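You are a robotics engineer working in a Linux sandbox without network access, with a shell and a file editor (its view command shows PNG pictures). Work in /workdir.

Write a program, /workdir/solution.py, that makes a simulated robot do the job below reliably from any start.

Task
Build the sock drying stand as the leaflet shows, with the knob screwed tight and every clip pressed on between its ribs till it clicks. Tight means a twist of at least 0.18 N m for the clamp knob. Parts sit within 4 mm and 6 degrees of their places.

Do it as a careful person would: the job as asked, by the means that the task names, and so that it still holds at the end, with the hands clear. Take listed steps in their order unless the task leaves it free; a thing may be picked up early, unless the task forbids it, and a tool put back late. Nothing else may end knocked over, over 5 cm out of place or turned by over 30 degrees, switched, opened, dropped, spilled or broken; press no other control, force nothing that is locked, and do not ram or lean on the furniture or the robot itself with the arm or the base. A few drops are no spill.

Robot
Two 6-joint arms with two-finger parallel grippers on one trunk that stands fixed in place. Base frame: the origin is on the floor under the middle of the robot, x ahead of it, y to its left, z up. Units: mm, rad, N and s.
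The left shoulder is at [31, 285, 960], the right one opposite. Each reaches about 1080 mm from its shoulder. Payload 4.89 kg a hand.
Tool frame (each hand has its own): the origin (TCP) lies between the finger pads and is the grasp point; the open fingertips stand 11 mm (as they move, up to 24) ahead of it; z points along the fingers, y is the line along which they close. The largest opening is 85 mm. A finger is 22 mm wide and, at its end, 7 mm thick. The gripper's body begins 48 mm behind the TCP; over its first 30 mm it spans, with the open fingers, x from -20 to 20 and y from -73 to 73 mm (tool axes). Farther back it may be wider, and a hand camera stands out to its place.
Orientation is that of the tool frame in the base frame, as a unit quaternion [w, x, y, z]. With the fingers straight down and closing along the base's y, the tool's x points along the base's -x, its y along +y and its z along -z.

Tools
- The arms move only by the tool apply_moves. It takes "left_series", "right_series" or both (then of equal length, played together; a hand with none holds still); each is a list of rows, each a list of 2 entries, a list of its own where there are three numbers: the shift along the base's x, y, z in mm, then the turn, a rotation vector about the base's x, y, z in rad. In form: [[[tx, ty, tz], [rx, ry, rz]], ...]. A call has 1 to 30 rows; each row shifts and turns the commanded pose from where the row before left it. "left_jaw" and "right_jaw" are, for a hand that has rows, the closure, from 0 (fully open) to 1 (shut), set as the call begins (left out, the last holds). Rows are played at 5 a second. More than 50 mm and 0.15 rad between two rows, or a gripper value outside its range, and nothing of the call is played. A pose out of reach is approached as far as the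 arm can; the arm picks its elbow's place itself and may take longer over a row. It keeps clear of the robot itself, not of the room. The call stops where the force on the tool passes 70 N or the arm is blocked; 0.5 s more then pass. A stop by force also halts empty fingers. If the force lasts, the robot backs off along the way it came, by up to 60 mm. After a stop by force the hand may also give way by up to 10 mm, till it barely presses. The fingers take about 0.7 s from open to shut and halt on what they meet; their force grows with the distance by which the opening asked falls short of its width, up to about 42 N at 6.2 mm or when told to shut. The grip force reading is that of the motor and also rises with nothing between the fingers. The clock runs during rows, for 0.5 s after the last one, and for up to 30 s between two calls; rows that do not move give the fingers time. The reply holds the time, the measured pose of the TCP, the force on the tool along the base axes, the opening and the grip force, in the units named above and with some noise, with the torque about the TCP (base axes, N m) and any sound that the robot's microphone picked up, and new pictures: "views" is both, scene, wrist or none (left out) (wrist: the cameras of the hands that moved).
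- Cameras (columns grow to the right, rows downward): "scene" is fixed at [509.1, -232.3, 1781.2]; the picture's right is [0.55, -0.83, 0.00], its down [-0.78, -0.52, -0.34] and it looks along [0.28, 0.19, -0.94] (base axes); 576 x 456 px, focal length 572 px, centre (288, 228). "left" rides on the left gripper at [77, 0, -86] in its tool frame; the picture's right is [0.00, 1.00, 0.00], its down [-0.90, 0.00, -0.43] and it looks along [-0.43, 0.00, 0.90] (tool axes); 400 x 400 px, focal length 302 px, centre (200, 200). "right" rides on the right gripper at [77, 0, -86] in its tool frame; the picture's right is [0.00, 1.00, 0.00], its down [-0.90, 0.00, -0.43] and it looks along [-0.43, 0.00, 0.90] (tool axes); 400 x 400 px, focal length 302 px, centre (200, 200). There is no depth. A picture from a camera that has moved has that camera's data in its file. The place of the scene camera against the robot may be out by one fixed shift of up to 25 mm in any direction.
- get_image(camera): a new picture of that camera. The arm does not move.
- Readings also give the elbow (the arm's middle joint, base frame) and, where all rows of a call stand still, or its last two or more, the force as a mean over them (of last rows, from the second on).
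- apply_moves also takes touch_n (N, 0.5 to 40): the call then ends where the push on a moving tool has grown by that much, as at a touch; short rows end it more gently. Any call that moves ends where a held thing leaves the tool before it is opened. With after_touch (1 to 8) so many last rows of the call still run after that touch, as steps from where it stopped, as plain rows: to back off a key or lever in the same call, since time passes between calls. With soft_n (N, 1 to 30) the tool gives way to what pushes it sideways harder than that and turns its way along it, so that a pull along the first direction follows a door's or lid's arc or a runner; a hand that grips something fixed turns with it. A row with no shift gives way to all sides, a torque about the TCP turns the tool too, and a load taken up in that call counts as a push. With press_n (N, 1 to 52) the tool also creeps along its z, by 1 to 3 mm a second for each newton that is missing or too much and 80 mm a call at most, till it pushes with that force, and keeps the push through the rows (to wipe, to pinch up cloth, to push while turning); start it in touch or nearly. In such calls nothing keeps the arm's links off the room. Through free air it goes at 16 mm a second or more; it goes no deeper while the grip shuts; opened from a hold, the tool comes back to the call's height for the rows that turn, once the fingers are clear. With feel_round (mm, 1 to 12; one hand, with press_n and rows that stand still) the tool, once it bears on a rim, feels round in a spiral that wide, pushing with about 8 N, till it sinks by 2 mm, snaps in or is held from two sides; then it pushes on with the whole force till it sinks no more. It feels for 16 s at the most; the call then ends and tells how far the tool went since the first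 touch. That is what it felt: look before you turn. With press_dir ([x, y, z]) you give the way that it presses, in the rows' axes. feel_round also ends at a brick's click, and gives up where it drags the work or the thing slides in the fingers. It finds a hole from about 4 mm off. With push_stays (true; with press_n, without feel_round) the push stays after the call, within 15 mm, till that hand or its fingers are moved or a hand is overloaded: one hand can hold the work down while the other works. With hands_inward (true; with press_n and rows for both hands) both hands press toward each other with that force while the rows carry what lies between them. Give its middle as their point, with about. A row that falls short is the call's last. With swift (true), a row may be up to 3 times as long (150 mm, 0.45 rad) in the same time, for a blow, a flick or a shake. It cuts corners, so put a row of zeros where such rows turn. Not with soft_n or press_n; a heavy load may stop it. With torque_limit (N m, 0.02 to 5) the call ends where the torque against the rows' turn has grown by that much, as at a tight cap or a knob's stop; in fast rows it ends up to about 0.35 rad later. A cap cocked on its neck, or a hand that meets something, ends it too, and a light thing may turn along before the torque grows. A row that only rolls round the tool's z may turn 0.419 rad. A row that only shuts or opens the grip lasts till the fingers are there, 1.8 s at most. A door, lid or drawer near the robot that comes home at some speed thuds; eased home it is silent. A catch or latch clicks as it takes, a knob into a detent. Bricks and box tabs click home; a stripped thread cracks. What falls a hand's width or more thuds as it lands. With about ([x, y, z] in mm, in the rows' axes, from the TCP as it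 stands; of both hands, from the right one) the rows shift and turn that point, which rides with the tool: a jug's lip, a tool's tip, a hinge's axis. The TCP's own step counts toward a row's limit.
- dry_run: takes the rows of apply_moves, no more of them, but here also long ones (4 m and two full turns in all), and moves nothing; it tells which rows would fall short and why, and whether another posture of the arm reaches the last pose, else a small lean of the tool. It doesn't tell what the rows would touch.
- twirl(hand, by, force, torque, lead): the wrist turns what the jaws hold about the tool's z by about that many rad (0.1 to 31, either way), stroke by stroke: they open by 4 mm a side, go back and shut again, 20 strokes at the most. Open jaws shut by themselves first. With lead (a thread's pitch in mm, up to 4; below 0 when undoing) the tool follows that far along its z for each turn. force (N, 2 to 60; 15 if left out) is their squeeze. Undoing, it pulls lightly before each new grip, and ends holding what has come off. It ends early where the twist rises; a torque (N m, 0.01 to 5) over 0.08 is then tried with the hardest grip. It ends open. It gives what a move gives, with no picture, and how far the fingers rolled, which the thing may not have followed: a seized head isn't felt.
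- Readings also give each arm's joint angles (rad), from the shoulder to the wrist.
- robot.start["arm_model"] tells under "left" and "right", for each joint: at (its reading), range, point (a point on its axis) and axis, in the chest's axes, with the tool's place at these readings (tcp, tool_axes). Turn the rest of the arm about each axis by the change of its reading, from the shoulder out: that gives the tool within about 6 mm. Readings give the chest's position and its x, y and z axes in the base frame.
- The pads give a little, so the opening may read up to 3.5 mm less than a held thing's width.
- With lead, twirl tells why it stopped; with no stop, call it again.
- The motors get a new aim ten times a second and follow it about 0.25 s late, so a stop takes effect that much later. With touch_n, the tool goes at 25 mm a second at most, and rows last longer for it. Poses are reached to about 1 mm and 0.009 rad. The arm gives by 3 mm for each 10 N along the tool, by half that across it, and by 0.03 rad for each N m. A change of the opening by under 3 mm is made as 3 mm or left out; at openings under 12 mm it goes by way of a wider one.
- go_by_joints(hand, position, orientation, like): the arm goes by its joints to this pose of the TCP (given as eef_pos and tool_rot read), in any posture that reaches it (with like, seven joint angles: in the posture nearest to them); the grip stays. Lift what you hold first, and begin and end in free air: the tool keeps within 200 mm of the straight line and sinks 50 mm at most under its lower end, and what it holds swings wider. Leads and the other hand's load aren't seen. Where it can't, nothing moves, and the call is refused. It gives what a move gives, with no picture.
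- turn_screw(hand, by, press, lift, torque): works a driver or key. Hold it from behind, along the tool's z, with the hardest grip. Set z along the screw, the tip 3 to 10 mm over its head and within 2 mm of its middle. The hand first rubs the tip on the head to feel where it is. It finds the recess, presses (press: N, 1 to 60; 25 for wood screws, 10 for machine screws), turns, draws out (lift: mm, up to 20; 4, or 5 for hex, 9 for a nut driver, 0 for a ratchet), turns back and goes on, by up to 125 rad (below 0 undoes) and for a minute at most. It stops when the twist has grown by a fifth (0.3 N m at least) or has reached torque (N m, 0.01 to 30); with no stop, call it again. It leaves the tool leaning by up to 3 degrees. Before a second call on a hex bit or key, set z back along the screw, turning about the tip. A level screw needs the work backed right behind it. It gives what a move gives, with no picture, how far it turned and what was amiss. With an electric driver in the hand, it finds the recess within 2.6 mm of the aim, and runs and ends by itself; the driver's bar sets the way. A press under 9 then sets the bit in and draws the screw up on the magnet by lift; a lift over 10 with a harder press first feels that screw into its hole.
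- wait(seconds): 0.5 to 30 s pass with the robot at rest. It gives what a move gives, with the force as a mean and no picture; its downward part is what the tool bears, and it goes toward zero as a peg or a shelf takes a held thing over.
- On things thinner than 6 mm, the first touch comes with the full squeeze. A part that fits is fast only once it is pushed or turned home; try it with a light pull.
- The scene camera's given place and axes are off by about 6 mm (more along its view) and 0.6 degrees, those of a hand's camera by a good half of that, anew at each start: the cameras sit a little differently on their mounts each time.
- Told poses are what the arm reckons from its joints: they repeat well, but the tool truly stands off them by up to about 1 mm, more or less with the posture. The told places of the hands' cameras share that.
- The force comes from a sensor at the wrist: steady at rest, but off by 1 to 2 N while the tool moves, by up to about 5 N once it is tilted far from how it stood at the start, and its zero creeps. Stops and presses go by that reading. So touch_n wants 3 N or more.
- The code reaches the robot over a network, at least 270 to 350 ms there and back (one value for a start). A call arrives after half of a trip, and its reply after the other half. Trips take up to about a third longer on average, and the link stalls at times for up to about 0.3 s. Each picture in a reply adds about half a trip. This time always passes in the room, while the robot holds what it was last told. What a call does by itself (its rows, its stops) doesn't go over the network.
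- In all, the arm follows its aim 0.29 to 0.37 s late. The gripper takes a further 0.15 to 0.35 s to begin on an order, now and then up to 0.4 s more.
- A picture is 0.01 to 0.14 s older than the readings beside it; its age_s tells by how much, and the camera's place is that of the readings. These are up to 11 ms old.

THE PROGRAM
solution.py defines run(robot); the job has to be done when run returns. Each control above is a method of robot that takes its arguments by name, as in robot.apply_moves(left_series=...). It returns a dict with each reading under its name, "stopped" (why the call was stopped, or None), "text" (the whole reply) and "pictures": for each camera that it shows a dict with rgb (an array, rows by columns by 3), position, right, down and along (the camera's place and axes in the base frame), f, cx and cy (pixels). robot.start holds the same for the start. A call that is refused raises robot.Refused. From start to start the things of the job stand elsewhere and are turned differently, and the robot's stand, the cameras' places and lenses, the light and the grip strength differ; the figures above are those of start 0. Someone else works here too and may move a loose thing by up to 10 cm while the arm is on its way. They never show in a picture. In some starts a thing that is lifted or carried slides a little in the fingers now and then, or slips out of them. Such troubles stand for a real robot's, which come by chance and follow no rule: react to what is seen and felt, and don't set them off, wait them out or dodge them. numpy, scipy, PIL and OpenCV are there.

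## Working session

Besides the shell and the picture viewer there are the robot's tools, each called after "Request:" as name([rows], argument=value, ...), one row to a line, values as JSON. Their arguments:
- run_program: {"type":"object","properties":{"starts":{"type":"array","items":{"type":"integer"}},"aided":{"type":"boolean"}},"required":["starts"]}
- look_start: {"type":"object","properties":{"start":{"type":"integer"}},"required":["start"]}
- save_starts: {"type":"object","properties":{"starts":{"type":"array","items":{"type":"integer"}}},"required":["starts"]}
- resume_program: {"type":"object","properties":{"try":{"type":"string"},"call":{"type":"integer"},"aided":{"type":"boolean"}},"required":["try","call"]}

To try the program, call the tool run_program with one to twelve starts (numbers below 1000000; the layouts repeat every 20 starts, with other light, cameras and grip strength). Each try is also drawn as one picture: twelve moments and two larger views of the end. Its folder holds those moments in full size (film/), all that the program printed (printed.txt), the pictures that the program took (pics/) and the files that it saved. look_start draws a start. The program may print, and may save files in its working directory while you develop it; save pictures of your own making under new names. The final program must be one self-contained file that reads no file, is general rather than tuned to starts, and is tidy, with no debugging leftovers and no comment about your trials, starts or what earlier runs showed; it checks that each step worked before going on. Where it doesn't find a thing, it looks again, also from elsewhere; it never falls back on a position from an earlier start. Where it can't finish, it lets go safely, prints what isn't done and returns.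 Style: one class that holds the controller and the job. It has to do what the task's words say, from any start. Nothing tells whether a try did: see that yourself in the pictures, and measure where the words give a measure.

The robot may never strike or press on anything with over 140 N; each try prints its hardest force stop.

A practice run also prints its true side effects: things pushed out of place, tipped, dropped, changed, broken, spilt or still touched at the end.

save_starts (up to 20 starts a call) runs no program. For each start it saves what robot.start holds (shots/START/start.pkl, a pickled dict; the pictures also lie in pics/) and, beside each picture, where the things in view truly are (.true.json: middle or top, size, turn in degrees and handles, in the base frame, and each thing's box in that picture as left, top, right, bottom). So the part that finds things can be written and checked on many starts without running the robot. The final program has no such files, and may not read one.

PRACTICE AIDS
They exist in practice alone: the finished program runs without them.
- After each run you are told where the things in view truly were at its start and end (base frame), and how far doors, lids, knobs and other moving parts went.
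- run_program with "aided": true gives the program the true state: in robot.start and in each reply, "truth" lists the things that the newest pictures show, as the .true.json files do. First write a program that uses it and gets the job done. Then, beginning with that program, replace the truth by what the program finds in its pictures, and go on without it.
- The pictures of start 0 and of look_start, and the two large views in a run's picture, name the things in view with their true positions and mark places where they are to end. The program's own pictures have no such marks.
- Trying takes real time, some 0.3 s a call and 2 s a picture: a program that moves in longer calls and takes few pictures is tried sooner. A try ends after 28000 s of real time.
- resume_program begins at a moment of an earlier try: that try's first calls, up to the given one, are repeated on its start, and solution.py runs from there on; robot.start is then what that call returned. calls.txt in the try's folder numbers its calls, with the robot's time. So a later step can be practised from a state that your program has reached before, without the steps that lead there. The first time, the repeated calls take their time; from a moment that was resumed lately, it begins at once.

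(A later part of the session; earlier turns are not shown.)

```bash
cd /workdir; cat src/c_plan.py
```

```text
# ---------------------------------------------------------------------------- the robot's arms

UPPER_ARM, FOREARM, SIDESTEP, WRIST, HAND = 425.0, 392.0, 134.0, 100.0, 242.0
SPARE = np.array([0.1, 0.1, 0.28, 0.15, 0.1, 0.15])      # joint travel that a plan leaves for corrections
STRETCHED = SPARE * (1, 1, 0.25, 1, 1, 1)                # the same for a part that lies far off
ROW_SHIFT, ROW_TURN, ROW_ROLL, MOST_ROWS = 46.0, 0.138, 0.4, 30
FREE = 12.0                # clearance of fast moves
CRUISE = TABLE + 55        # no loose part stands higher than this
STRAYS = np.random.default_rng(0).normal(size=(40, 6)) * np.geomspace(0.05, 0.4, 40)[:, None]


def make_arm(start, hand):
    """An arm's data.  The left arm is worked out as the mirror image of the right one."""
    model = start["arm_model"][hand]
    limits = np.delete(model["range"], 2, 0) + (0.04, -0.04)
    limits[4] = 0.25, 2.8
    return Record(name=hand, base=np.add(start["chest position"], model["point"][0]), limits=limits,
                  mirror=np.array([1, -1 if hand == "left" else 1, 1]), mount=0 * X, part=None)


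def dot(a, b):
    return (a * b).sum(-1)


def swung(angle, first, second):
    """The directions at these angles from a first axis towards a second one."""
    return np.cos(angle)[..., None] * first + np.sin(angle)[..., None] * second


def solve(arm, tools, spare=0.0):
    """The joint angles for tool poses, with the elbow up; nan where a pose is out of range."""
    tools = np.asarray(tools)
    across, pointing = tools[..., :3, 0] * arm.mirror, tools[..., :3, 2] * arm.mirror
    wrist = (tools[..., :3, 3] - arm.base) * arm.mirror - HAND * pointing
    with np.errstate(invalid="ignore"):
        heading = np.arctan2(wrist[..., 1], wrist[..., 0]) - np.arcsin(SIDESTEP / apart(wrist, 0))
        out, side = swung(heading, X, Y), swung(heading, Y, -X)
        pitch = np.arctan2(-dot(pointing, out), -pointing[..., 2])
        axis = swung(pitch, out, -Z)
        far, high = dot(wrist - WRIST * axis, out), (wrist - WRIST * axis)[..., 2]
        elbow = np.arccos((far ** 2 + high ** 2 - UPPER_ARM ** 2 - FOREARM ** 2) / (2 * UPPER_ARM * FOREARM))
        shoulder = np.arctan2(far, high) - np.arctan2(FOREARM * np.sin(elbow), UPPER_ARM + FOREARM * np.cos(elbow))
        roll = np.arctan2(dot(np.cross(across, axis), pointing), -dot(across, axis))
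        joints = np.stack([heading, shoulder, elbow, shoulder + elbow - pitch,
                           np.arccos(dot(pointing, side)), roll], -1)
        within = ((joints > arm.limits[:, 0] + spare) & (joints < arm.limits[:, 1] - spare)).all(-1)
    return np.where(within[..., None], joints, np.nan)


def forward(arm, joints):
    """The tool poses for rows of joint angles, and spheres (x, y, z, radius) that cover the links."""
    heading, shoulder, elbow, wrist, bend, roll = np.atleast_2d(joints).T
    out, side, pitch = swung(heading, X, Y), swung(heading, Y, -X), shoulder + elbow - wrist
    upper, fore = UPPER_ARM * swung(shoulder, Z, out), FOREARM * swung(shoulder + elbow, Z, out)
    axis, pointing = swung(pitch, out, -Z), swung(bend, side, swung(pitch, -Z, -out))
    across = swung(roll, -axis, np.cross(axis, pointing)) * arm.mirror
    knuckle = upper + fore + SIDESTEP * side
    tools = np.tile(np.eye(4), (len(heading), 1, 1))
    tools[:, :3] = np.stack([across, np.cross(pointing * arm.mirror, across), pointing * arm.mirror,
                             arm.base + (knuckle + WRIST * axis + HAND * pointing) * arm.mirror], -1)
    links = ([(k * upper + 138 * side, 70) for k in (0.5, 0.75, 1)]
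             + [(upper + k * fore + 7 * side, 62 - 12 * k) for k in np.linspace(0, 1, 9)]
             + [(knuckle - k * side, 52) for k in (160, 90, 45)] + [(knuckle + k * axis, 52) for k in (-30, 10, 55)])
    return tools, np.stack([np.column_stack([arm.base + centre * arm.mirror, np.full(len(centre), radius)])
                            for centre, radius in links], 1)


@functools.lru_cache(maxsize=None)
def hand_spheres(opening):
    """Spheres that cover the gripper, its camera and the last joint, in tool axes."""
    inner, tip = opening / 2, fingertip(opening)
    half = ([(x, inner + 3.75, tip - z, 3.75) for x in (-7, 0, 7) for z in (3.75, 12, 22, 32)]
            + [(x, inner + 10, tip - z, 8) for x in (-4, 4) for z in (16, 28)]
            + [(0, inner + 19, tip - 44, 17), (0, 25, -68, 23), (0, 53, -68, 24), (0, 38, -95, 32)])
    return np.array(half + [(x, -y, z, radius) for x, y, z, radius in half]
                    + [(0, 0, -70, 23), (66, 0, -100, 33), (86, 0, -103, 33)]
                    + [(*centre, 14) for centre in drum(38, (-89,), 12)]
                    + [(0, 0, -z, 49) for z in (105, 140, 175, 210, 245, 275)])


@functools.lru_cache(maxsize=None)
def part_points(kind):
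    """Points all along a part's edges."""
    edges = SHAPES[kind].edges
    points = np.vstack([np.linspace(a, b, 2 + int(norm(b - a) / 10)) for a, b in zip(edges.a, edges.b)])
    return points[np.unique(np.round(points / 7) + 0.0, axis=0, return_index=True)[1]]


def body(arm, joints, opening, load=None):
    """For each row of joint angles, the spheres of the whole arm and of a load (kind, pose in the tool).

    With several openings, the fingers are covered at each of them.
    """
    tools, links = forward(arm, joints)
    own = np.vstack([hand_spheres(round(each)) for each in np.atleast_1d(opening)])
    if load:
        own = np.vstack([own, np.pad(placed(load[1], part_points(load[0])), ((0, 0), (0, 1)))])
    centres = own[:, :3] @ tools[:, :3, :3].transpose(0, 2, 1) + tools[:, None, :3, 3]
    return np.hstack([np.dstack([centres, np.tile(own[:, 3], (len(tools), 1))]), links])


def clearance(spheres, things, other=None, floor=TABLE):
    """For each row of spheres, its least gap to a floor, to things and to the other arm's spheres."""
    centres, radii = spheres[..., :3], spheres[..., 3]
    gaps = centres[..., 2] - radii - floor
    for thing in things:
        way = centres - middle_of(thing)
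        near = dot(way, way) < (radii + thing.shape.radius + 2 * FREE) ** 2
        if near.any():
            gaps[near] = np.minimum(gaps[near], distance_to(thing, centres[near]) - radii[near])
    if other is not None:
        ways = cdist(centres.reshape(-1, 3), other[:, :3]) - other[:, 3]
        gaps = np.minimum(gaps, ways.min(1).reshape(gaps.shape) - radii)
    return gaps.min(1)


def rows_needed(tools):
    """For each step between these poses, the share of a row that it takes."""
    tools = np.asarray(tools)
    cosines = ((tools[1:, :3, :3] * tools[:-1, :3, :3]).sum((1, 2)) - 1) / 2
    return np.maximum(norm(np.diff(tools[:, :3, 3], axis=0), axis=1) / ROW_SHIFT,
                      np.arccos(np.clip(cosines, -1, 1)) / ROW_TURN)


def straight(start, end, step=ROW_SHIFT):
    """The poses, one a row, along a straight way."""
    shift, rotation = end[:3, 3] - start[:3, 3], turn_between(start, end)
    count = int(max(norm(shift) / step, norm(rotation) / ROW_TURN)) + 1
    return [pose(start[:3, 3] + k / count * shift, turn(k / count * rotation) @ start[:3, :3])
            for k in range(1, count + 1)]


def joint_way(arm, start, end, per_row=1):
    """The joint angles, so many a row, of an even move of all joints."""
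    rows = int(10 * rows_needed(forward(arm, np.linspace(start, end, 11))[0]).max()) + 1
    return np.linspace(start, end, per_row * rows + 1)[1:]


def vias(arm, joints, laden):
    """Postures near this one that a way may lead through, and what each costs in mm of the way."""
    tool = forward(arm, joints)[0][0]
    inward, across = unit((arm.base - tool[:3, 3]) * (1, 1, 0)), -arm.mirror[1] * Y
    shifts = [0 * X, 50 * inward, 130 * inward, 150 * across, 300 * across] + [70 * X, 140 * X] * laden
    plain = solve(arm, [shifted(tool, up * Z + shift) for up in (25, 70, 130, 200, 280) for shift in shifts]
                  + [shifted(tool, -back * tool[:3, 2]) for back in (40, 90)])
    postures = np.vstack([plain, joints + STRAYS])
    within = ((postures > arm.limits[:, 0] + STRETCHED) & (postures < arm.limits[:, 1] - STRETCHED)).all(1)
    return postures[within], np.repeat((10, 400), (len(plain), len(STRAYS)))[within]


def route(arm, start, end, things, other, opening, load, front, margin):
    """The tool poses, one a row, of the shortest free way between two postures, or None.

    A load is carried well in from the front, so that it is over the table if it falls.
    """
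    def gaps(joints):
        spheres = body(arm, joints, opening, load)
        return np.column_stack([clearance(spheres, [], None, CRUISE), clearance(spheres, things, other)])

    @functools.lru_cache(maxsize=None)
    def free(a, b):
        return (gaps(joint_way(arm, postures[a], postures[b], 3)) > np.minimum(needed[a], needed[b])).all()

    (first, first_costs), (last, last_costs) = (vias(arm, joints, bool(load)) for joints in (start, end))
    postures = np.vstack([start, end, first, last])
    places, room = forward(arm, postures)[0][:, :3, 3], gaps(postures)
    needed = np.vstack([np.minimum(margin, room[:2]) - 2, np.full_like(room[2:], margin)])
    lengths = np.hypot(cdist(places, places), 200 * cdist(postures, postures, "chebyshev"))
    for share in (0.15, 0.5, 0.85) if load else ():
        lengths *= 1 + ramp(np.add.outer(share * places[:, 0], (1 - share) * places[:, 0]) - front, 120, 10)
    lengths += np.where((room > needed).all(1), np.concatenate([(1, 1), first_costs, last_costs]), np.inf)
    for _ in range(500):
        previous, way = dijkstra(lengths, indices=0, return_predecessors=True)[1], [1]
        while way[0] > 0:
            way.insert(0, previous[way[0]])
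        if way[0] < 0:
            break
        legs = list(zip(way, way[1:]))
        barred = next((leg for leg in sorted(legs, key=min) if not free(*leg)), None)
        if not barred:
            return list(forward(arm, np.vstack([joint_way(arm, postures[a], postures[b]) for a, b in legs]))[0])
        lengths[barred] = np.inf
    return None


def way_out(arm, tool, direction, least, things, opening, load=None, other=None, spare=STRETCHED):
    """The nearest pose in free air, least or more along a straight line that the hand can follow."""
    other = arm.neighbour if other is None else other
    for lengths in np.arange(0, 324, 12).reshape(3, -1):
        tools = np.array([shifted(tool, length * direction) for length in lengths])
        joints = solve(arm, tools, spare)
        reached = np.isnan(joints[:, 0]).cumsum() == 0
        if not reached[0]:
            return None
        spheres = body(arm, joints[reached], opening, load)
        gaps = clearance(spheres, things, other)
        if lengths[0] == 0:
            needed = min(1, gaps[0] - 1) if load else 1    # a load starts out in touch with what bears it
        for at, length, gap, low in zip(tools, lengths, gaps, clearance(spheres, [], None, CRUISE)):
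            if gap < needed:
                return None
            if length >= least and min(gap, low) > FREE and (
                    load or clearance(body(arm, solve(arm, at), 10), things)[0] > FREE / 2):
                return at
        if not reached[-1]:
            return None
    return None


# ---------------------------------------------------------------------------- grasps and seats

TILTS = np.array([0, 15, -15, 30, -30, 45, -45, 60, -60]) * DEGREE
SLACK = 18.0               # how much wider than a part the fingers open


def hold(closing, width, bite, beyond, toward=-Z, angles=(0, 180), final=(-1, -1), camera=0 * X,
         limit=np.inf, cost=0.0):
    """One way to hold a part, in its own axes.

    The fingers close on that width with their tips so far beyond the bite point.  They point at
    one of the angles (degrees) from toward, and reach no farther that way than limit.  At the
    final angles, with the camera on that side, the hand can put the part into its seat.
    """
    return Record(**locals())


CLIP_HOLDS = [hold(Y, 21, (0, 0, 46), 9, angles=(0, 95), final=(0, 31), limit=-36),
              hold(X, 16, (0, 0, 40), 8, cost=1), hold(Z, 53, (0, 0, 26.5), 4, cost=3)]
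HOLDS = dict(
    foot=[hold(axis, 32, (0, 0, 31), 10, limit=-15) for axis in (X, Y)],
    pole=[hold(axis, 16, (0, 0, z), 5, angles=angles, final=(40, 61), camera=-Z, cost=(z - 75) / 50 + more)
          for axis in (X, Y) for z in (75, 105, 135) for angles, more in (((0, 52), 0), ((52, 180), 0.6))],
    hub=[hold(axis, 58, (0, 0, 12), 5, final=(0, 31)) for axis in (X, Y)],
    arm=[hold(Y, 12, (28, 0, 7), 4.5, final=(0, 31), camera=-X, limit=-1.5, angles=(0, 70)),
         hold(Y, 12, (80, 0, 7), 4.5, cost=1), hold(Z, 14, (80, 0, 7), 5), hold(Z, 14, (22, 0, 7), 5, cost=1),
         hold(Y, 12, (120, 0, 7), 4.5, cost=3), hold(Z, 14, (131, 0, 7), 5, cost=4),
         hold(X, 8, (0, 0, -8), 4, toward=Z, angles=(40, 50), cost=3)],
    knob=[way for axis in drum(1, (0,), 16)[1:8:2] for way in (
        hold(axis, 34.5, (0, 0, 15), 8, angles=(0, 95), final=(0, 16), limit=-6.5),
        hold(axis, 48, (0, 0, 2), 6, toward=Z, angles=(0, 95), cost=2))],
    blue=CLIP_HOLDS, yellow=CLIP_HOLDS)


def grasps(kind, at, floor):
    """The grasps of a part in a pose that keep the fingers above a floor; their poses are in its axes."""
    up = at[2, :3]
    for way in HOLDS[kind]:
        if abs(way.closing @ up) > 0.3:
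            continue
        down = unit((way.closing @ up) * way.closing - up)
        for tilt in TILTS:
            pointing = turn(tilt * way.closing) @ down
            angle = np.arccos(np.clip(pointing @ way.toward, -1, 1)) / DEGREE
            if not way.angles[0] <= angle <= way.angles[1]:
                continue
            corners = way.bite + way.beyond * pointing + np.outer((11, -11), np.cross(way.closing, pointing))
            corners -= way.toward * max(0, (corners @ way.toward).max() - way.limit)
            corners -= down * max(0, floor + 2.5 - placed(at, corners)[:, 2].min())
            for side in (1, -1):
                axes = tool_axes(pointing, side * way.closing)
                yield Record(pose=pose(corners.mean(0) - fingertip(way.width) * pointing, axes), width=way.width,
                             final=way.final[0] <= angle <= way.final[1] and axes[:, 0] @ way.camera >= 0,
                             cost=way.cost + 2 * tilt ** 2)


def hooks(part, base):
    """Ways to set the shut fingers behind a part and draw it along, best towards an arm's base.

    Each has the points of the part that will go with the fingers, and tells if those are all.
    """
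    points, home = placed(part.pose, part_points(part.kind)), unit((base - middle_of(part)) * (1, 1, 0))
    low, lengthwise = points[:, 2].min() + 6.5, part.pose[:3, part.shape.half.argmax()] * (1, 1, 0)
    pulls = [turn(swing * Z) @ home for swing in (0, 0.5, -0.5, 1, -1, 1.6, -1.6, 2.5, -2.5)]
    pulls += [unit(lengthwise), -unit(lengthwise)] if norm(lengthwise) > 0.5 else []
    for pull, (tilt, flat), share in itertools.product(
            pulls, ((0, False), (0.5, False), (0.78, False), (0, True)), (0.5, 0.13, 0.87)):
        side = np.cross(pull, Z)
        across = points @ side - np.interp(share, (0, 1), ((points @ side).min(), (points @ side).max()))
        across -= flat * 16 * (share - 0.5)    # the flat of a finger also draws what it only half covers
        near = np.abs(across) < 16
        behind = (points @ pull - np.tan(tilt) * np.maximum(points[:, 2] - low, 0))[near].min()
        tip = ((behind - 3.5 - (18 if flat else 11 * np.cos(tilt))) * pull + (points[0] @ side - across[0]) * side
               + (low + 11 * np.sin(tilt)) * Z)
        pointing, whole = -np.cos(tilt) * Z - np.sin(tilt) * pull, share == 0.5 or near.mean() > 0.6
        for closing in (pull, -pull) if flat else (side, -side):
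            tool = pose(tip - fingertip(0) * pointing, tool_axes(pointing, closing))
            yield Record(pose=inverse(part.pose) @ tool, pull=pull, whole=whole, points=points if whole else points[near],
                         cost=2 * norm(pull - home) + tilt + flat + 2 * abs(share - 0.5))


def hands_fit(first, second):
    """Whether two open hands can be at these grasps of one part at the same time."""
    a, b = (hand_spheres(round(grasp.width + SLACK)) for grasp in (first, second))
    return (cdist(placed(first.pose, a[:, :3]), placed(second.pose, b[:, :3])) - a[:, 3:] - b[:, 3]).min() > 2


def seat(base, places, turns, rise, entry, rim, window, aside=0.0):
    """Where a kind goes on the part that bears it, and in how many turns about its own z.

    The hand stops to look at rise above the seat, and so far aside that the held part does not
    hide the other.  The part may first touch at entry.  At rim it passes only if it is within
    about window of the middle.
    """
    return Record(base=base, rise=rise, entry=entry, rim=rim, window=window, aside=aside,
                  poses=[place @ pose(rotation=2 * np.pi * k / turns * Z) for place in places for k in range(turns)])


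THREAD, PITCH = 7.5, 1.25      # how far the knob goes down the stud once the threads meet, and how far a turn
SEATS = dict(
    pole=seat("foot", [pose((0, 0, 12))], 4, 52, 32, 32, 0.7),
    hub=seat("pole", [pose((0, 0, 178))], 4, 71, 53, 23, 0.7, 28),
    arm=seat("hub", [pose(rotation=k * QUARTER * Z) @ pose((20, 0, 24)) for k in range(4)], 1, 50, 20, 20, 1.7, 8),
    knob=seat("pole", [pose((0, 0, 216 + THREAD))], 4, 27, 7.5, 7.5, 0.7, 15),
    blue=seat("arm", [pose((52.4, 0, -34))], 2, 69, 51, 44, 2),
    yellow=seat("arm", [pose((108.4, 0, -34))], 2, 69, 51, 44, 2))
CLIPS = ("blue", "yellow")
COUNTS = dict(foot=1, batten=1, hub=1, pole=1, knob=1, arm=4, blue=4, yellow=4)

# The rests in which a part may be set down, each with the number of regrasps that it then still needs.
SET_DOWN = {kind: list(zip(ranks, RESTS[kind])) for kind, ranks in dict(
    pole=(0,), hub=(0, 1), knob=(0, 2, 1), arm=(1, 1, 0), blue=(0, 1), yellow=(0, 1)).items()}
SITE_HEADING = -13 * DEGREE    # the stand's arms then lie aslant to the reach of both hands

# The height at which a part pivots in its seat, and the play that it has there.
PLAY = dict(pole=(16, (0.7, 0.7, 1e-3, 0.02, 0.02, 0.03)), hub=(12, (0.3, 0.3, 1e-3, 0.03, 0.03, 0.02)),
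            arm=(0, (0.2, 0.2, 1e-3, 1e-3, 0.04, 0.03)))


def seat_pose(kind, base, place):
    """The upright pose over which a part goes down into a seat of a base that may lean."""
    at, entry = base.pose @ place, SEATS[kind].entry
    return pose(placed(at, entry * Z) - entry * Z, heading_of(at) * Z)


def search_odds(tool, spread):
    """A grid of level offsets, and how likely a seat lies at each, for these spreads along a tool's x and y."""
    steps = np.arange(-6, 6.1, 0.25)
    offsets = box(steps, steps, (0,)).reshape(len(steps), -1, 3)
    across = unit(tool[:3, 1] * (1, 1, 0))
    distances = norm(offsets @ np.array([np.cross(across, Z), across]).T / spread, axis=-1)
    return offsets, (1 + distances ** 2 / 4) ** -3


def finished_stand(at):
    """The parts of the whole stand, with its foot in this pose."""
    things = [make_thing("foot", at)]
    for kind, where in SEATS.items():
        places = {tuple(place[:3, 3].round()): place for place in where.poses}.values()
        things += [make_thing(kind, base.pose @ place) for base in things if base.kind == where.base for place in places]
    return things
```

```bash
cd /workdir; sed -n 1,470p src/d_job.py
```

```text
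# ---------------------------------------------------------------------------- the job

FINGERS_DOWN = tool_axes(-Z, Y)
CAMERA = (77, 0, -86)      # where a hand's camera rides, in tool axes
MOST_STEPS, MOST_SETBACKS = 120, 30
TIGHT = 0.25               # the twist (N m) that the knob is given, with a margin over the 0.18 asked for
STIFFNESS = 1.7            # the push (N) for each mm that the hand is held back from its aim
SWING = 2.8                # how far the wrist rolls to either side in a stroke
NUDGES = [pose(8 * way) for way in drum(1, (0,), 6)]
TURNS = [pose(rotation=angle * Z) for angle in (-0.2, 0.2, -0.4, 0.4, -0.6, 0.6, -0.8)]
SLIDES = [pose((x, 0, z)) for x, z in ((0, 6), (5, 4), (-5, 4), (7, 0), (-7, 0))]
SWINGS = [pose((0, 0, z), angle * Y) for z, angle in ((0, 0.2), (0, -0.2), (14, 0), (0, 0.4), (0, -0.4))]


def by_cost(options):
    return sorted(options, key=lambda option: option[0])


def matches(result):
    return result.weakest > 0.3 and result.share + result.weakest > 0.9


def between_pads(arm):
    return arm.tool @ pose((fingertip(arm.opening) - 8) * Z)


def station(arm, kind, at, grasp, things):
    """The poses in free air from which the open hand (back) and the laden one (above) reach a part's place."""
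    tool = at @ grasp.pose
    back = way_out(arm, tool, -tool[:3, 2], 48, things + [make_thing(kind, at)], grasp.width + SLACK)
    for direction in () if back is None else (Z, -tool[:3, 2]):
        above = way_out(arm, tool, direction, 24, things, grasp.width, (kind, inverse(grasp.pose)))
        if above is not None:
            return Record(back=back, above=above)
    return None


def seat_station(arm, kind, at, grasp, things):
    """The same for a seat, which the part enters straight from above."""
    tool, where = at @ grasp.pose, SEATS[kind]
    over = shifted(tool, where.rise * Z)
    above = shifted(over, -where.aside * unit(tool[:3, 0] * (1, 1, 0)))
    joints = solve(arm, straight(tool, over, 15) + [above], SPARE)
    if np.isnan(joints).any() or clearance(body(arm, joints, grasp.width), things, arm.neighbour).min() < 1:
        return None
    back = way_out(arm, tool, -tool[:3, 2], 48, things + [make_thing(kind, at)], grasp.width + SLACK)
    return None if back is None else Record(back=back, above=above)


class StandBuilder:
    """The controller and the job.  A step that fails raises RuntimeError, and the next one starts afresh."""

    def __init__(self, robot):
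        self.robot = robot
        self.arms = [make_arm(robot.start, hand) for hand in HANDS]
        self.things, self.lost = [], []
        self.in_vain, self.shunned = [], []    # poses of hands and parts, and places, that have come to nothing
        self.area = self.site = self.foot = self.busy = None
        self.squared = self.tight = self.inspected = False
        self.setbacks, self.screwed = 0, 0.0
        self.random = np.random.default_rng(0)
        for arm in self.arms:    # each arm works with the other one parked
            arm.parked = pose((520, -450 * arm.mirror[1], 1050), FINGERS_DOWN)
            self.other(arm).neighbour = body(arm, solve(arm, arm.parked), 85)[0]
        self.read(robot.start)

    # ------------------------------------------------------------------------ what is known

    def read(self, reply):
        self.reply = reply
        for arm in self.arms:
            w, *xyz = reply[f"{arm.name}_tool_rot"]
            arm.tool = pose(reply[f"{arm.name}_eef_pos"], Rotation.from_quat([*xyz, w]).as_matrix())
            arm.joints = np.delete(reply[f"{arm.name}_joint angles"], 2)
            arm.opening = reply[f"{arm.name}_opening"]
            if arm.part:
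                arm.part.pose = arm.tool @ inverse(arm.grasp.pose)

    def other(self, arm):
        return without(self.arms, arm)[0]

    def spheres(self, arm):
        return body(arm, arm.joints, arm.opening)[0]

    def of_kind(self, *kinds):
        return [thing for thing in self.things if thing.kind in kinds]

    def loose(self, *kinds):
        return [thing for thing in self.of_kind(*kinds or SEATS) if not thing.base]

    def built(self, *kinds):
        return [thing for kind in kinds for thing in self.of_kind(kind) if thing.base]

    def borne_by(self, base):
        """A part with all that it bears."""
        return [base] + [part for thing in self.things if thing.base is base for part in self.borne_by(thing)]

    def displace(self, base, motion):
        for thing in self.borne_by(base):
            thing.pose = motion @ thing.pose

    def lose(self, *things):
        self.things = without(self.things, *things)
        self.lost = without(self.lost, *things) + list(things)

    def doubt(self, point, radius):
        self.lose(*[part for part in self.loose() if distance_to(part, [point])[0] < radius])

    def whim(self):
        """A random cost that grows with the setbacks, so that what has failed is tried another way."""
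        return self.random.random() * min(self.setbacks, 4) * 0.5

    # ------------------------------------------------------------------------ moving

    def move(self, arm, tools=(), opening=None, still=1, look=False, **options):
        """Takes a hand through poses, one a row.  Gives its camera's view at the end, if asked to look."""
        tools = [arm.tool, *tools]
        tools = tools[1:] + tools[-1:] * still
        if opening is not None:
            options[f"{arm.name}_jaw"] = float(np.clip(1 - opening / 85, 0, 1))
        while tools:
            batch, tools = tools[:MOST_ROWS], tools[MOST_ROWS:]
            options[f"{arm.name}_series"] = [[(end - start)[:3, 3].tolist(), turn_between(start, end).round(6).tolist()]
                                             for start, end in zip([arm.tool, *batch], batch)]
            self.read(self.robot.apply_moves(views="wrist" if look and not tools else "none", **options))
            if arm.part and arm.part.kind in CLIPS:
                arm.part.clicked |= any(sound in self.reply["text"] for sound in ("snap", "click"))
            if arm.part and (arm.opening < arm.grasp.width - 5 or "left the tool" in (self.reply["stopped"] or "")):
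                part, arm.part = arm.part, None
                self.lose(part)
                raise RuntimeError(f"the {part.kind} slipped out of the hand")
            if self.reply["stopped"]:
                if not options.keys() & {"touch_n", "torque_limit", "press_n"}:
                    raise RuntimeError(self.reply["stopped"])
                break
        return make_view(self.reply["pictures"][arm.name], arm.tool, arm.opening, arm.mount) if look else None

    def feel_along(self, arm, *tools, step=5.0):
        """Goes slowly by straight ways till a touch.  Gives how far short of the last pose it stopped."""
        way = [at for start, end in zip([arm.tool, *tools], tools) for at in straight(start, end, step)]
        self.move(arm, way, touch_n=4.5)
        return norm((arm.tool - tools[-1])[:3, 3])

    def travel(self, arm, tool, opening=None, lead=None, look=True):
        """Goes through free air to a pose, first straight to lead if that is given."""
        start, end = arm.joints if lead is None else solve(arm, lead), solve(arm, tool)
        load = arm.part and (arm.part.kind, inverse(arm.grasp.pose))
        find_way = functools.partial(
            route, arm, start, end, without(self.things, arm.part), self.spheres(self.other(arm)),
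            arm.opening if opening is None else (arm.opening, opening), load, load and self.area[0][0])
        way = not np.isnan([start, end]).any() and (find_way(FREE) or not load and find_way(FREE / 3))
        if not way:
            raise RuntimeError("there is no free way for the hand")
        view = self.move(arm, ([] if lead is None else straight(arm.tool, lead, 25)) + way, opening, 2 * look, look)
        if look and rows_needed([arm.tool, tool])[0] > 0.3:
            raise RuntimeError("the hand fell short")
        return view

    def back_off(self, arm):
        """Takes a hand into free air: up if it holds a part, else back along its fingers."""
        load = arm.part and (arm.part.kind, inverse(arm.grasp.pose))
        things, other = without(self.things, arm.part), self.spheres(self.other(arm))
        here = body(arm, arm.joints, arm.opening, load)
        if clearance(here, things, other, CRUISE)[0] < FREE / 2:
            ways = (Z, -arm.tool[:3, 2])[::1 if load else -1]
            ends = [way_out(arm, arm.tool, way, 24, things, arm.opening, load, other, 0) for way in ways]
            self.feel_along(arm, next((end for end in ends if end is not None), shifted(arm.tool, 60 * ways[0])))

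    def park(self, arm):
        if norm((arm.tool - arm.parked)[:3, 3]) > 30:
            self.travel(arm, arm.parked, look=False)

    def use(self, arm):
        self.park(self.other(arm))
        self.busy = arm

    # ------------------------------------------------------------------------ looking

    def survey(self):
        """Looks over the table with both hands, finds where their cameras truly sit, and finds the things."""
        views = []
        for arm, stops in zip(self.arms, ((120, 320, 520), (-70, -260, -450))):
            own = [self.travel(arm, pose((768, y, 1076), turn(0.11 * Y) @ FINGERS_DOWN), 85) for y in stops]
            errors = [error for error, share in map(mount_error, own) if share > 0.6]
            arm.mount = np.median(errors, 0) if errors else arm.mount
            for view in own:
                view.eye += view.gripper.pose[:3, :3] @ arm.mount
            views += own
        self.things = list(filter(None, [find_leaflet(views)]))
        for kind, count in COUNTS.items():
            found = find(views, kind, self.things, count)
            self.things += found
            if kind != "batten":
                self.lost += [make_thing(kind, pose((850, 0, TABLE))) for _ in range(count - len(found))]
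        corners = np.vstack([placed(thing.pose, thing.shape.corners) for thing in self.of_kind(*COUNTS)] + [[800, 0, 0]])
        self.area = corners[:, :2].min(0), corners[:, :2].max(0)
        self.things.append(make_thing("wall", pose((max(self.area[1][1], 520) + 290) * Y)))    # it may stand that near
        self.foot = next(thing for thing in self.things + self.lost if thing.kind == "foot")
        self.lose(self.foot)    # its socket's heading shows only from nearer by

    def look_at(self, point, distance, arms=None, drawback=lambda eye: 0):
        """A view of a point by whichever open hand gets to point at it most easily."""
        options = []
        for arm, tilt, swing, further in itertools.product(
                arms or self.arms, (0, 0.3, 0.6, 0.9), (0, 0.35, -0.35), (0, 80, 160)):
            outward = unit((point - arm.base) * (1, 1, 0))
            lean = turn(tilt * np.cross(outward, Z) + swing * outward)
            place = point + (distance + further) * lean[:, 2]
            tools = [pose(place, lean @ turn(k * QUARTER / 2 * Z) @ FINGERS_DOWN) for k in range(8)]
            for tool, joints in zip(tools, solve(arm, tools, SPARE)):
                if not np.isnan(joints[0]):
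                    cost = (3 * (tilt + abs(swing)) + further / 40 + (arm is not self.busy) + apart(point, arm.base) / 300
                            + np.abs(joints - arm.joints).max() / 2 + drawback(placed(tool, CAMERA)) + 2 * self.whim())
                    options.append((cost, arm, tool, joints))
        for _, arm, tool, joints in by_cost(options):
            if clearance(body(arm, joints, 85), self.things, arm.neighbour, CRUISE)[0] > FREE:
                self.use(arm)
                return self.travel(arm, tool, 85)
        return None

    def second_look(self, first, part):
        """The pose of a part after a look from another side: from one alone, its ways of resting look alike."""
        point, lengthwise = middle_of(part), part.pose[:3, part.shape.half.argmax()]

        def sameness(eye):
            return 12 * ramp(norm(np.cross(unit(eye - point) - unit(first.eye - point), lengthwise)), 0.6, 0.1)

        view = self.look_at(point, 150, drawback=sameness)
        found = find([view, first], part.kind, self.things, 1, point, self.in_vain) if view else []
        return next((other.pose for other in found if apart(middle_of(other), point) < 60), part.pose)

    def search(self):
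        """Finds a lost thing: where it was last, and then over the whole table."""
        wanted = min(self.lost, key=lambda thing: list(COUNTS).index(thing.kind))
        if wanted.kind in SEATS and self.found_seated(wanted):
            return
        last, distance = middle_of(wanted), 130 if wanted.kind == "foot" else 210
        sweep = [np.array([x, y, TABLE]) for x in (700, 950) for y in range(-500, 700, 220)]
        stops = [(np.append(last[:2], TABLE + 12), distance)]
        stops += [(point, 280) for point in sorted(sweep, key=lambda point: apart(point, last))]
        closer_looks = 4
        while stops:
            point, far = stops.pop(0)
            view = self.look_at(point, far)
            if not view:
                continue
            for batten in self.of_kind("batten"):    # it may have been nudged
                if fit(view, [batten], [view.gripper], SEEN_BEFORE).count > 100:
                    self.refit(view, batten, ON_TABLE, starts=NUDGES)
            self.lose(*[part for part in self.loose() if self.shows_gone(view, part)])
            for thing in sorted(self.lost, key=lambda thing: thing is not wanted):
                for found in find([view], thing.kind, self.things, 1, point, self.in_vain):
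                    if apart(middle_of(found), point) < 80 and (far == distance or thing.kind != "foot"):
                        self.restore(thing, found.pose if thing is self.foot else self.second_look(view, found))
                    elif thing is wanted and closer_looks:
                        closer_looks -= 1
                        stops.insert(0, (middle_of(found), distance))
            if len(without(self.lost, wanted)) == len(self.lost):
                return
        self.setbacks += MOST_SETBACKS // 3
        raise RuntimeError(f"the {wanted.kind} is nowhere to be seen")

    def found_seated(self, part):
        """Whether a part that was lost close to a free seat turns out to sit in it."""
        seats = [(norm((option.pose - part.pose)[:3, 3]), option) for option in self.free_seats(part.kind)
                 if option.base.base or option.base is self.foot]
        for way, option in by_cost(seats)[:1]:
            view = way < 70 and self.look_at(placed(option.pose, part.shape.middle), 170)
            if view and self.see_stand(view):
                seated = make_thing(part.kind, option.base.pose @ option.place)
                if matches(result := self.fit_seated(view, seated)) and result.count > 40:
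                    fast = part.clicked or part.kind not in CLIPS    # a clip without a click only rests there
                    self.restore(part, seated.pose if fast else result.motion @ seated.pose)
                    part.base = option.base if fast else None
                    return True
        return False

    def restore(self, thing, at):
        if thing is self.foot:    # it looks alike in four turns, and what it bears goes with it
            at = at @ pose(rotation=round((heading_of(thing.pose) - heading_of(at)) / QUARTER) * QUARTER * Z)
            self.squared = False
        self.displace(thing, at @ inverse(thing.pose))
        self.lost = without(self.lost, thing)
        self.things.append(thing)

    def refit(self, view, thing, spread, frame=None, starts=(), hiding=()):
        """Fits a thing, with all that it bears, to a view, and moves it there if it matches."""
        group = self.borne_by(thing)
        result = best_fit(view, group, [view.gripper, *hiding, *without(self.things, *group)], spread, frame, starts)
        if matches(result):
            self.displace(thing, result.motion)
        return result

    def see_lying(self, view, part, spread=ON_TABLE):
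        """Makes sure that a part lies where it is thought to, and learns just where."""
        if not matches(self.refit(view, part, spread, starts=NUDGES)):
            self.in_vain.append(part.pose)
            self.lose(part)
            raise RuntimeError(f"the {part.kind} is not where it was")

    def shows_gone(self, view, thing):
        """Whether a view shows that a thing is not where it is thought to be."""
        result = fit(view, [thing], [view.gripper, *without(self.things, thing)], SEEN_BEFORE)
        return result.count > 40 and result.share < 0.3

    def see_socket(self, arm):
        """Learns where the foot's socket is for this hand; the held pole will hide it."""
        socket = placed(self.foot.pose, 44 * Z)
        view = self.look_at(socket, 70, [arm])
        if view:
            self.see_lying(view, self.foot, SQUARED)
        if apart(socket, self.foot.pose[:3, 3]) > 7:
            self.squared = False
            raise RuntimeError("the foot has moved")

    def see_held(self, view, arm, suspect=False):
        """Learns how a part sits between the fingers.  Unless that is suspected, a slide has to show clearly."""
        part, pads = arm.part, between_pads(arm)
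        others = [view.gripper, *without(self.things, part)]
        result = fit(view, [part], others, AS_GRASPED, pads)
        for spread, starts in ((SLID, SLIDES), (SWUNG, SWINGS)):
            if suspect or spread is SLID or not matches(result):
                rival = best_fit(view, [part], others, spread, pads, starts)
                if rival.share > max(result.share + (0.02 if suspect else 0.1), 0.75 * (spread is SWUNG)):
                    result = rival
        if matches(result):
            part.pose = result.motion @ part.pose
            arm.grasp.pose = inverse(part.pose) @ arm.tool

    def see_stand(self, view):
        """Learns how the stand's parts lean and turn in their play.  Tells whether it is there at all."""
        built = self.built(*PLAY)
        if not built:
            return not self.shows_gone(view, self.foot)
        shares = []
        for part in built:
            height, play = PLAY[part.kind]
            if self.tight and part.kind != "pole":
                play = (*play[:3], 1e-3, 1e-3, play[5])
            elif len(built) == 1:    # a bare pole hardly shows its heading
                play = (*play[:5], 0.008)
            shares.append(self.refit(view, part, play, part.pose @ pose(height * Z)).share)
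        return max(shares) > 0.5 or matches(self.refit(view, self.foot, ON_TABLE, self.foot.pose, NUDGES + TURNS))

    def fit_seated(self, view, part):
        spread = (1, 1, 1, 0.01, 0.02, 0.4 if part.kind == "knob" else 0.02)
        return fit(view, [part], [view.gripper, *without(self.things, part)], spread, part.pose)

    def shows_seated(self, view, part):
        """Whether a view shows a part in its seat, or at least nothing else where it would show."""
        result = self.fit_seated(view, part)
        return result.share > 0.55 or result.count < 20

    # ------------------------------------------------------------------------ planning

    def picks(self, part, at, arms=None):
        """The (cost, arm, grasp, joints) of a part's grasps that are in reach."""
        support = support_under(placed(at, part.shape.middle), without(self.things, part))
        options = [grasp for grasp in grasps(part.kind, at, TABLE + (SUPPORTS[support.kind] if support else 0))
                   if part is self.foot or repeats(at @ grasp.pose, self.in_vain) < 2]
        return [(grasp.cost + 0.7 * (arm is not self.busy) + 0.15 * np.abs(joints - arm.joints).max()
                 + 4 * ramp(joints[2], 0.45, 0.1) + 3 * repeats(at @ grasp.pose, self.in_vain) + self.whim(),
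                 arm, grasp, joints)
                for arm in arms or self.arms if options
                for grasp, joints in zip(options, solve(arm, [at @ grasp.pose for grasp in options], STRETCHED))
                if not np.isnan(joints[0])]

    def free_seats(self, kind):
        """The seats that a kind has yet to fill; those that balance the stand cost less."""
        centre = self.foot.pose[:3, 3]
        taken = [part.pose[:3, 3] for part in self.built(kind)]
        seats = [Record(base=base, place=place, pose=seat_pose(kind, base, place))
                 for base in self.of_kind(SEATS[kind].base) for place in SEATS[kind].poses]
        for option in seats:
            offset = option.pose[:3, 3] - centre
            option.cost = apart(offset, sum(centre - point for point in taken)) / max(apart(offset, 0), 20)
        return [option for option in seats if all(apart(option.pose[:3, 3], point) > 12 for point in taken)]

    def seatings(self, seats, arm, grasp, start):
        """The (cost, seat) of those seats that a grasp brings into reach."""
        tools = np.array([option.pose @ grasp.pose for option in seats])
        return [(option.cost + 2 * (1 + tool[2, 2]) + 0.3 * np.abs(joints - start).max() + self.whim(), option)
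                for option, tool, joints in zip(seats, tools, solve(arm, tools, SPARE)) if not np.isnan(joints[0])]

    def plan_direct(self, part, at):
        """One grasp that takes a part from a pose into a seat."""
        seats, things, blocked = self.free_seats(part.kind), without(self.things, part), []
        options = [(cost + more, arm, grasp, option) for cost, arm, grasp, joints in self.picks(part, at) if grasp.final
                   for more, option in self.seatings(seats, arm, grasp, joints)]
        for cost, arm, grasp, option in by_cost(options):
            if (arm.name, id(grasp)) in blocked:
                continue
            if not station(arm, part.kind, at, grasp, things):
                blocked.append((arm.name, id(grasp)))
            elif seat_station(arm, part.kind, option.pose, grasp, things):
                return Record(cost=cost, part=part, arm=arm, grasp=grasp, meeting=None, seat=option)
        return None

    def plan_handover(self, part, at):
        """A grasp, and a place in the air where the other hand takes the part over to seat it."""
        kind, seats, things = part.kind, self.free_seats(part.kind), without(self.things, part)
        places = box((740, 810), range(-300, 301, 100), (870, 960, 1070))
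        costs = (places[:, 2] - 870) / 150 + apart(places, at[:3, 3]) / 400 + ramp(apart(places, self.site[:3, 3]), 200, 100)
        takes = [(grasp.cost, taker, grasp, option) for taker in self.arms for grasp in grasps(kind, np.eye(4), -np.inf)
                 if grasp.final for option in itertools.islice(
                     (option for _, option in by_cost(self.seatings(seats, taker, grasp, taker.joints))
                      if seat_station(taker, kind, option.pose, grasp, things)), 1)]
        pairs = [(cost + more, giver, grasp, taker, take, option) for cost, giver, grasp, _ in self.picks(part, at)
                 for more, taker, take, option in takes if taker is not giver]
        for cost, giver, grasp, taker, take, option in by_cost(pairs):
            meetings = self.meetings(kind, giver, grasp, taker, take, places, costs, things)
            if hands_fit(grasp, take) and station(giver, kind, at, grasp, things):
                for meeting in meetings:
                    return Record(cost=cost, part=part, arm=giver, grasp=grasp, meeting=meeting, take=take, seat=option)
        return None

    @staticmethod
    def meetings(kind, giver, grasp, taker, take, places, costs, things):
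        """Free poses of a part at which the two hands hold it from above, each from its own side."""
        first, second = grasp.pose[:3, 2], take.pose[:3, 2]
        upright = tool_axes(-Z, giver.mirror[1] * Y) @ tool_axes(unit(first + second), unit(first - second)).T
        headings = (0, 0.35, -0.35, 0.7, -0.7)
        poses = np.array([pose(place - rotation @ SHAPES[kind].middle, rotation) for heading in headings
                          for rotation in [turn(heading * Z) @ upright] for place in places])
        giving, taking = solve(giver, poses @ grasp.pose, 2 * SPARE), solve(taker, poses @ take.pose, 2 * SPARE)
        costs = np.add.outer(np.abs(headings), costs).ravel() + 0 * (giving + taking)[:, 0]
        for k in np.argsort(costs)[:min(60, np.isfinite(costs).sum())]:
            held = things + [make_thing(kind, poses[k])]
            givers, takers = body(giver, giving[k], grasp.width), body(taker, taking[k], take.width)
            if clearance(np.hstack([givers, takers]), things, None, CRUISE)[0] > 2 * FREE and all(
                    way_out(arm, tool, -tool[:3, 2], 48, held, width + SLACK, None, other[0]) is not None
                    for arm, tool, width, other in ((giver, poses[k] @ grasp.pose, grasp.width, takers),
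                                                    (taker, poses[k] @ take.pose, take.width, givers))):
                yield poses[k]

    def free_spots(self, part):
        """The (cost, point) of roomy places among the parts, near this one and in easy reach."""
        low, high = self.area
        points = box(np.arange(low[0] + 40, high[0] - 40, 15), np.arange(low[1] + 30, high[1] - 30, 15), (TABLE + 8,))
        room = np.min([distance_to(thing, points) for thing in without(self.things, part)] + [self.off_track(points)]
                      + [apart(points, point) - 30 for point in self.shunned], 0)
        reach = np.min([apart(points, arm.base) for arm in self.arms], 0)
        costs = (3 * ramp(room, part.shape.radius + 50, 20) + 5 * ramp(reach, 760, 1060)
                 + 2 * ramp(points[:, 0] - low[0], 140, 40) + apart(points, middle_of(part)) / 400
                 + 6 * ramp(apart(points, self.site[:3, 3]), 250, 150))
        costs[room < 25] = np.inf
        spots = []
        while len(spots) < 24 and costs.min() < np.inf:
            spots.append((costs.min() + self.whim(), points[costs.argmin()] * (1, 1, 0)))
            costs[apart(points, spots[-1][1]) < 40] = np.inf
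        return spots

    def plan_set_down(self, part, picks, suits=None):
        """One of these grasps, and a place on the table for the part that suits what is to follow."""
        kind, things = part.kind, without(self.things, part)
        future = things + finished_stand(self.site)
        targets = [(cost + 3 * rank, shifted(pose(rotation=k * 30 * DEGREE * Z) @ way.poses[0], point))
                   for cost, point in self.free_spots(part) for rank, way in SET_DOWN[kind] for k in range(12)]
        poses = np.array([at for _, at in targets]).reshape(-1, 4, 4)
        options = []
        for cost, arm, grasp, start in picks:
            tools = poses @ grasp.pose
            costs = ([more for more, _ in targets] + 3 * (1 + tools[:, 2, 2])
                     + 0.3 * np.abs(solve(arm, tools, SPARE) - start).max(1))
            usable = np.nonzero(np.isfinite(costs) & (tools[:, 2, 2] < -0.45))[0]
            if len(usable) and (arm.part or station(arm, kind, part.pose, grasp, things)):
                options += [(cost + costs[k], arm, grasp, k) for k in usable]
        refused = set()
```

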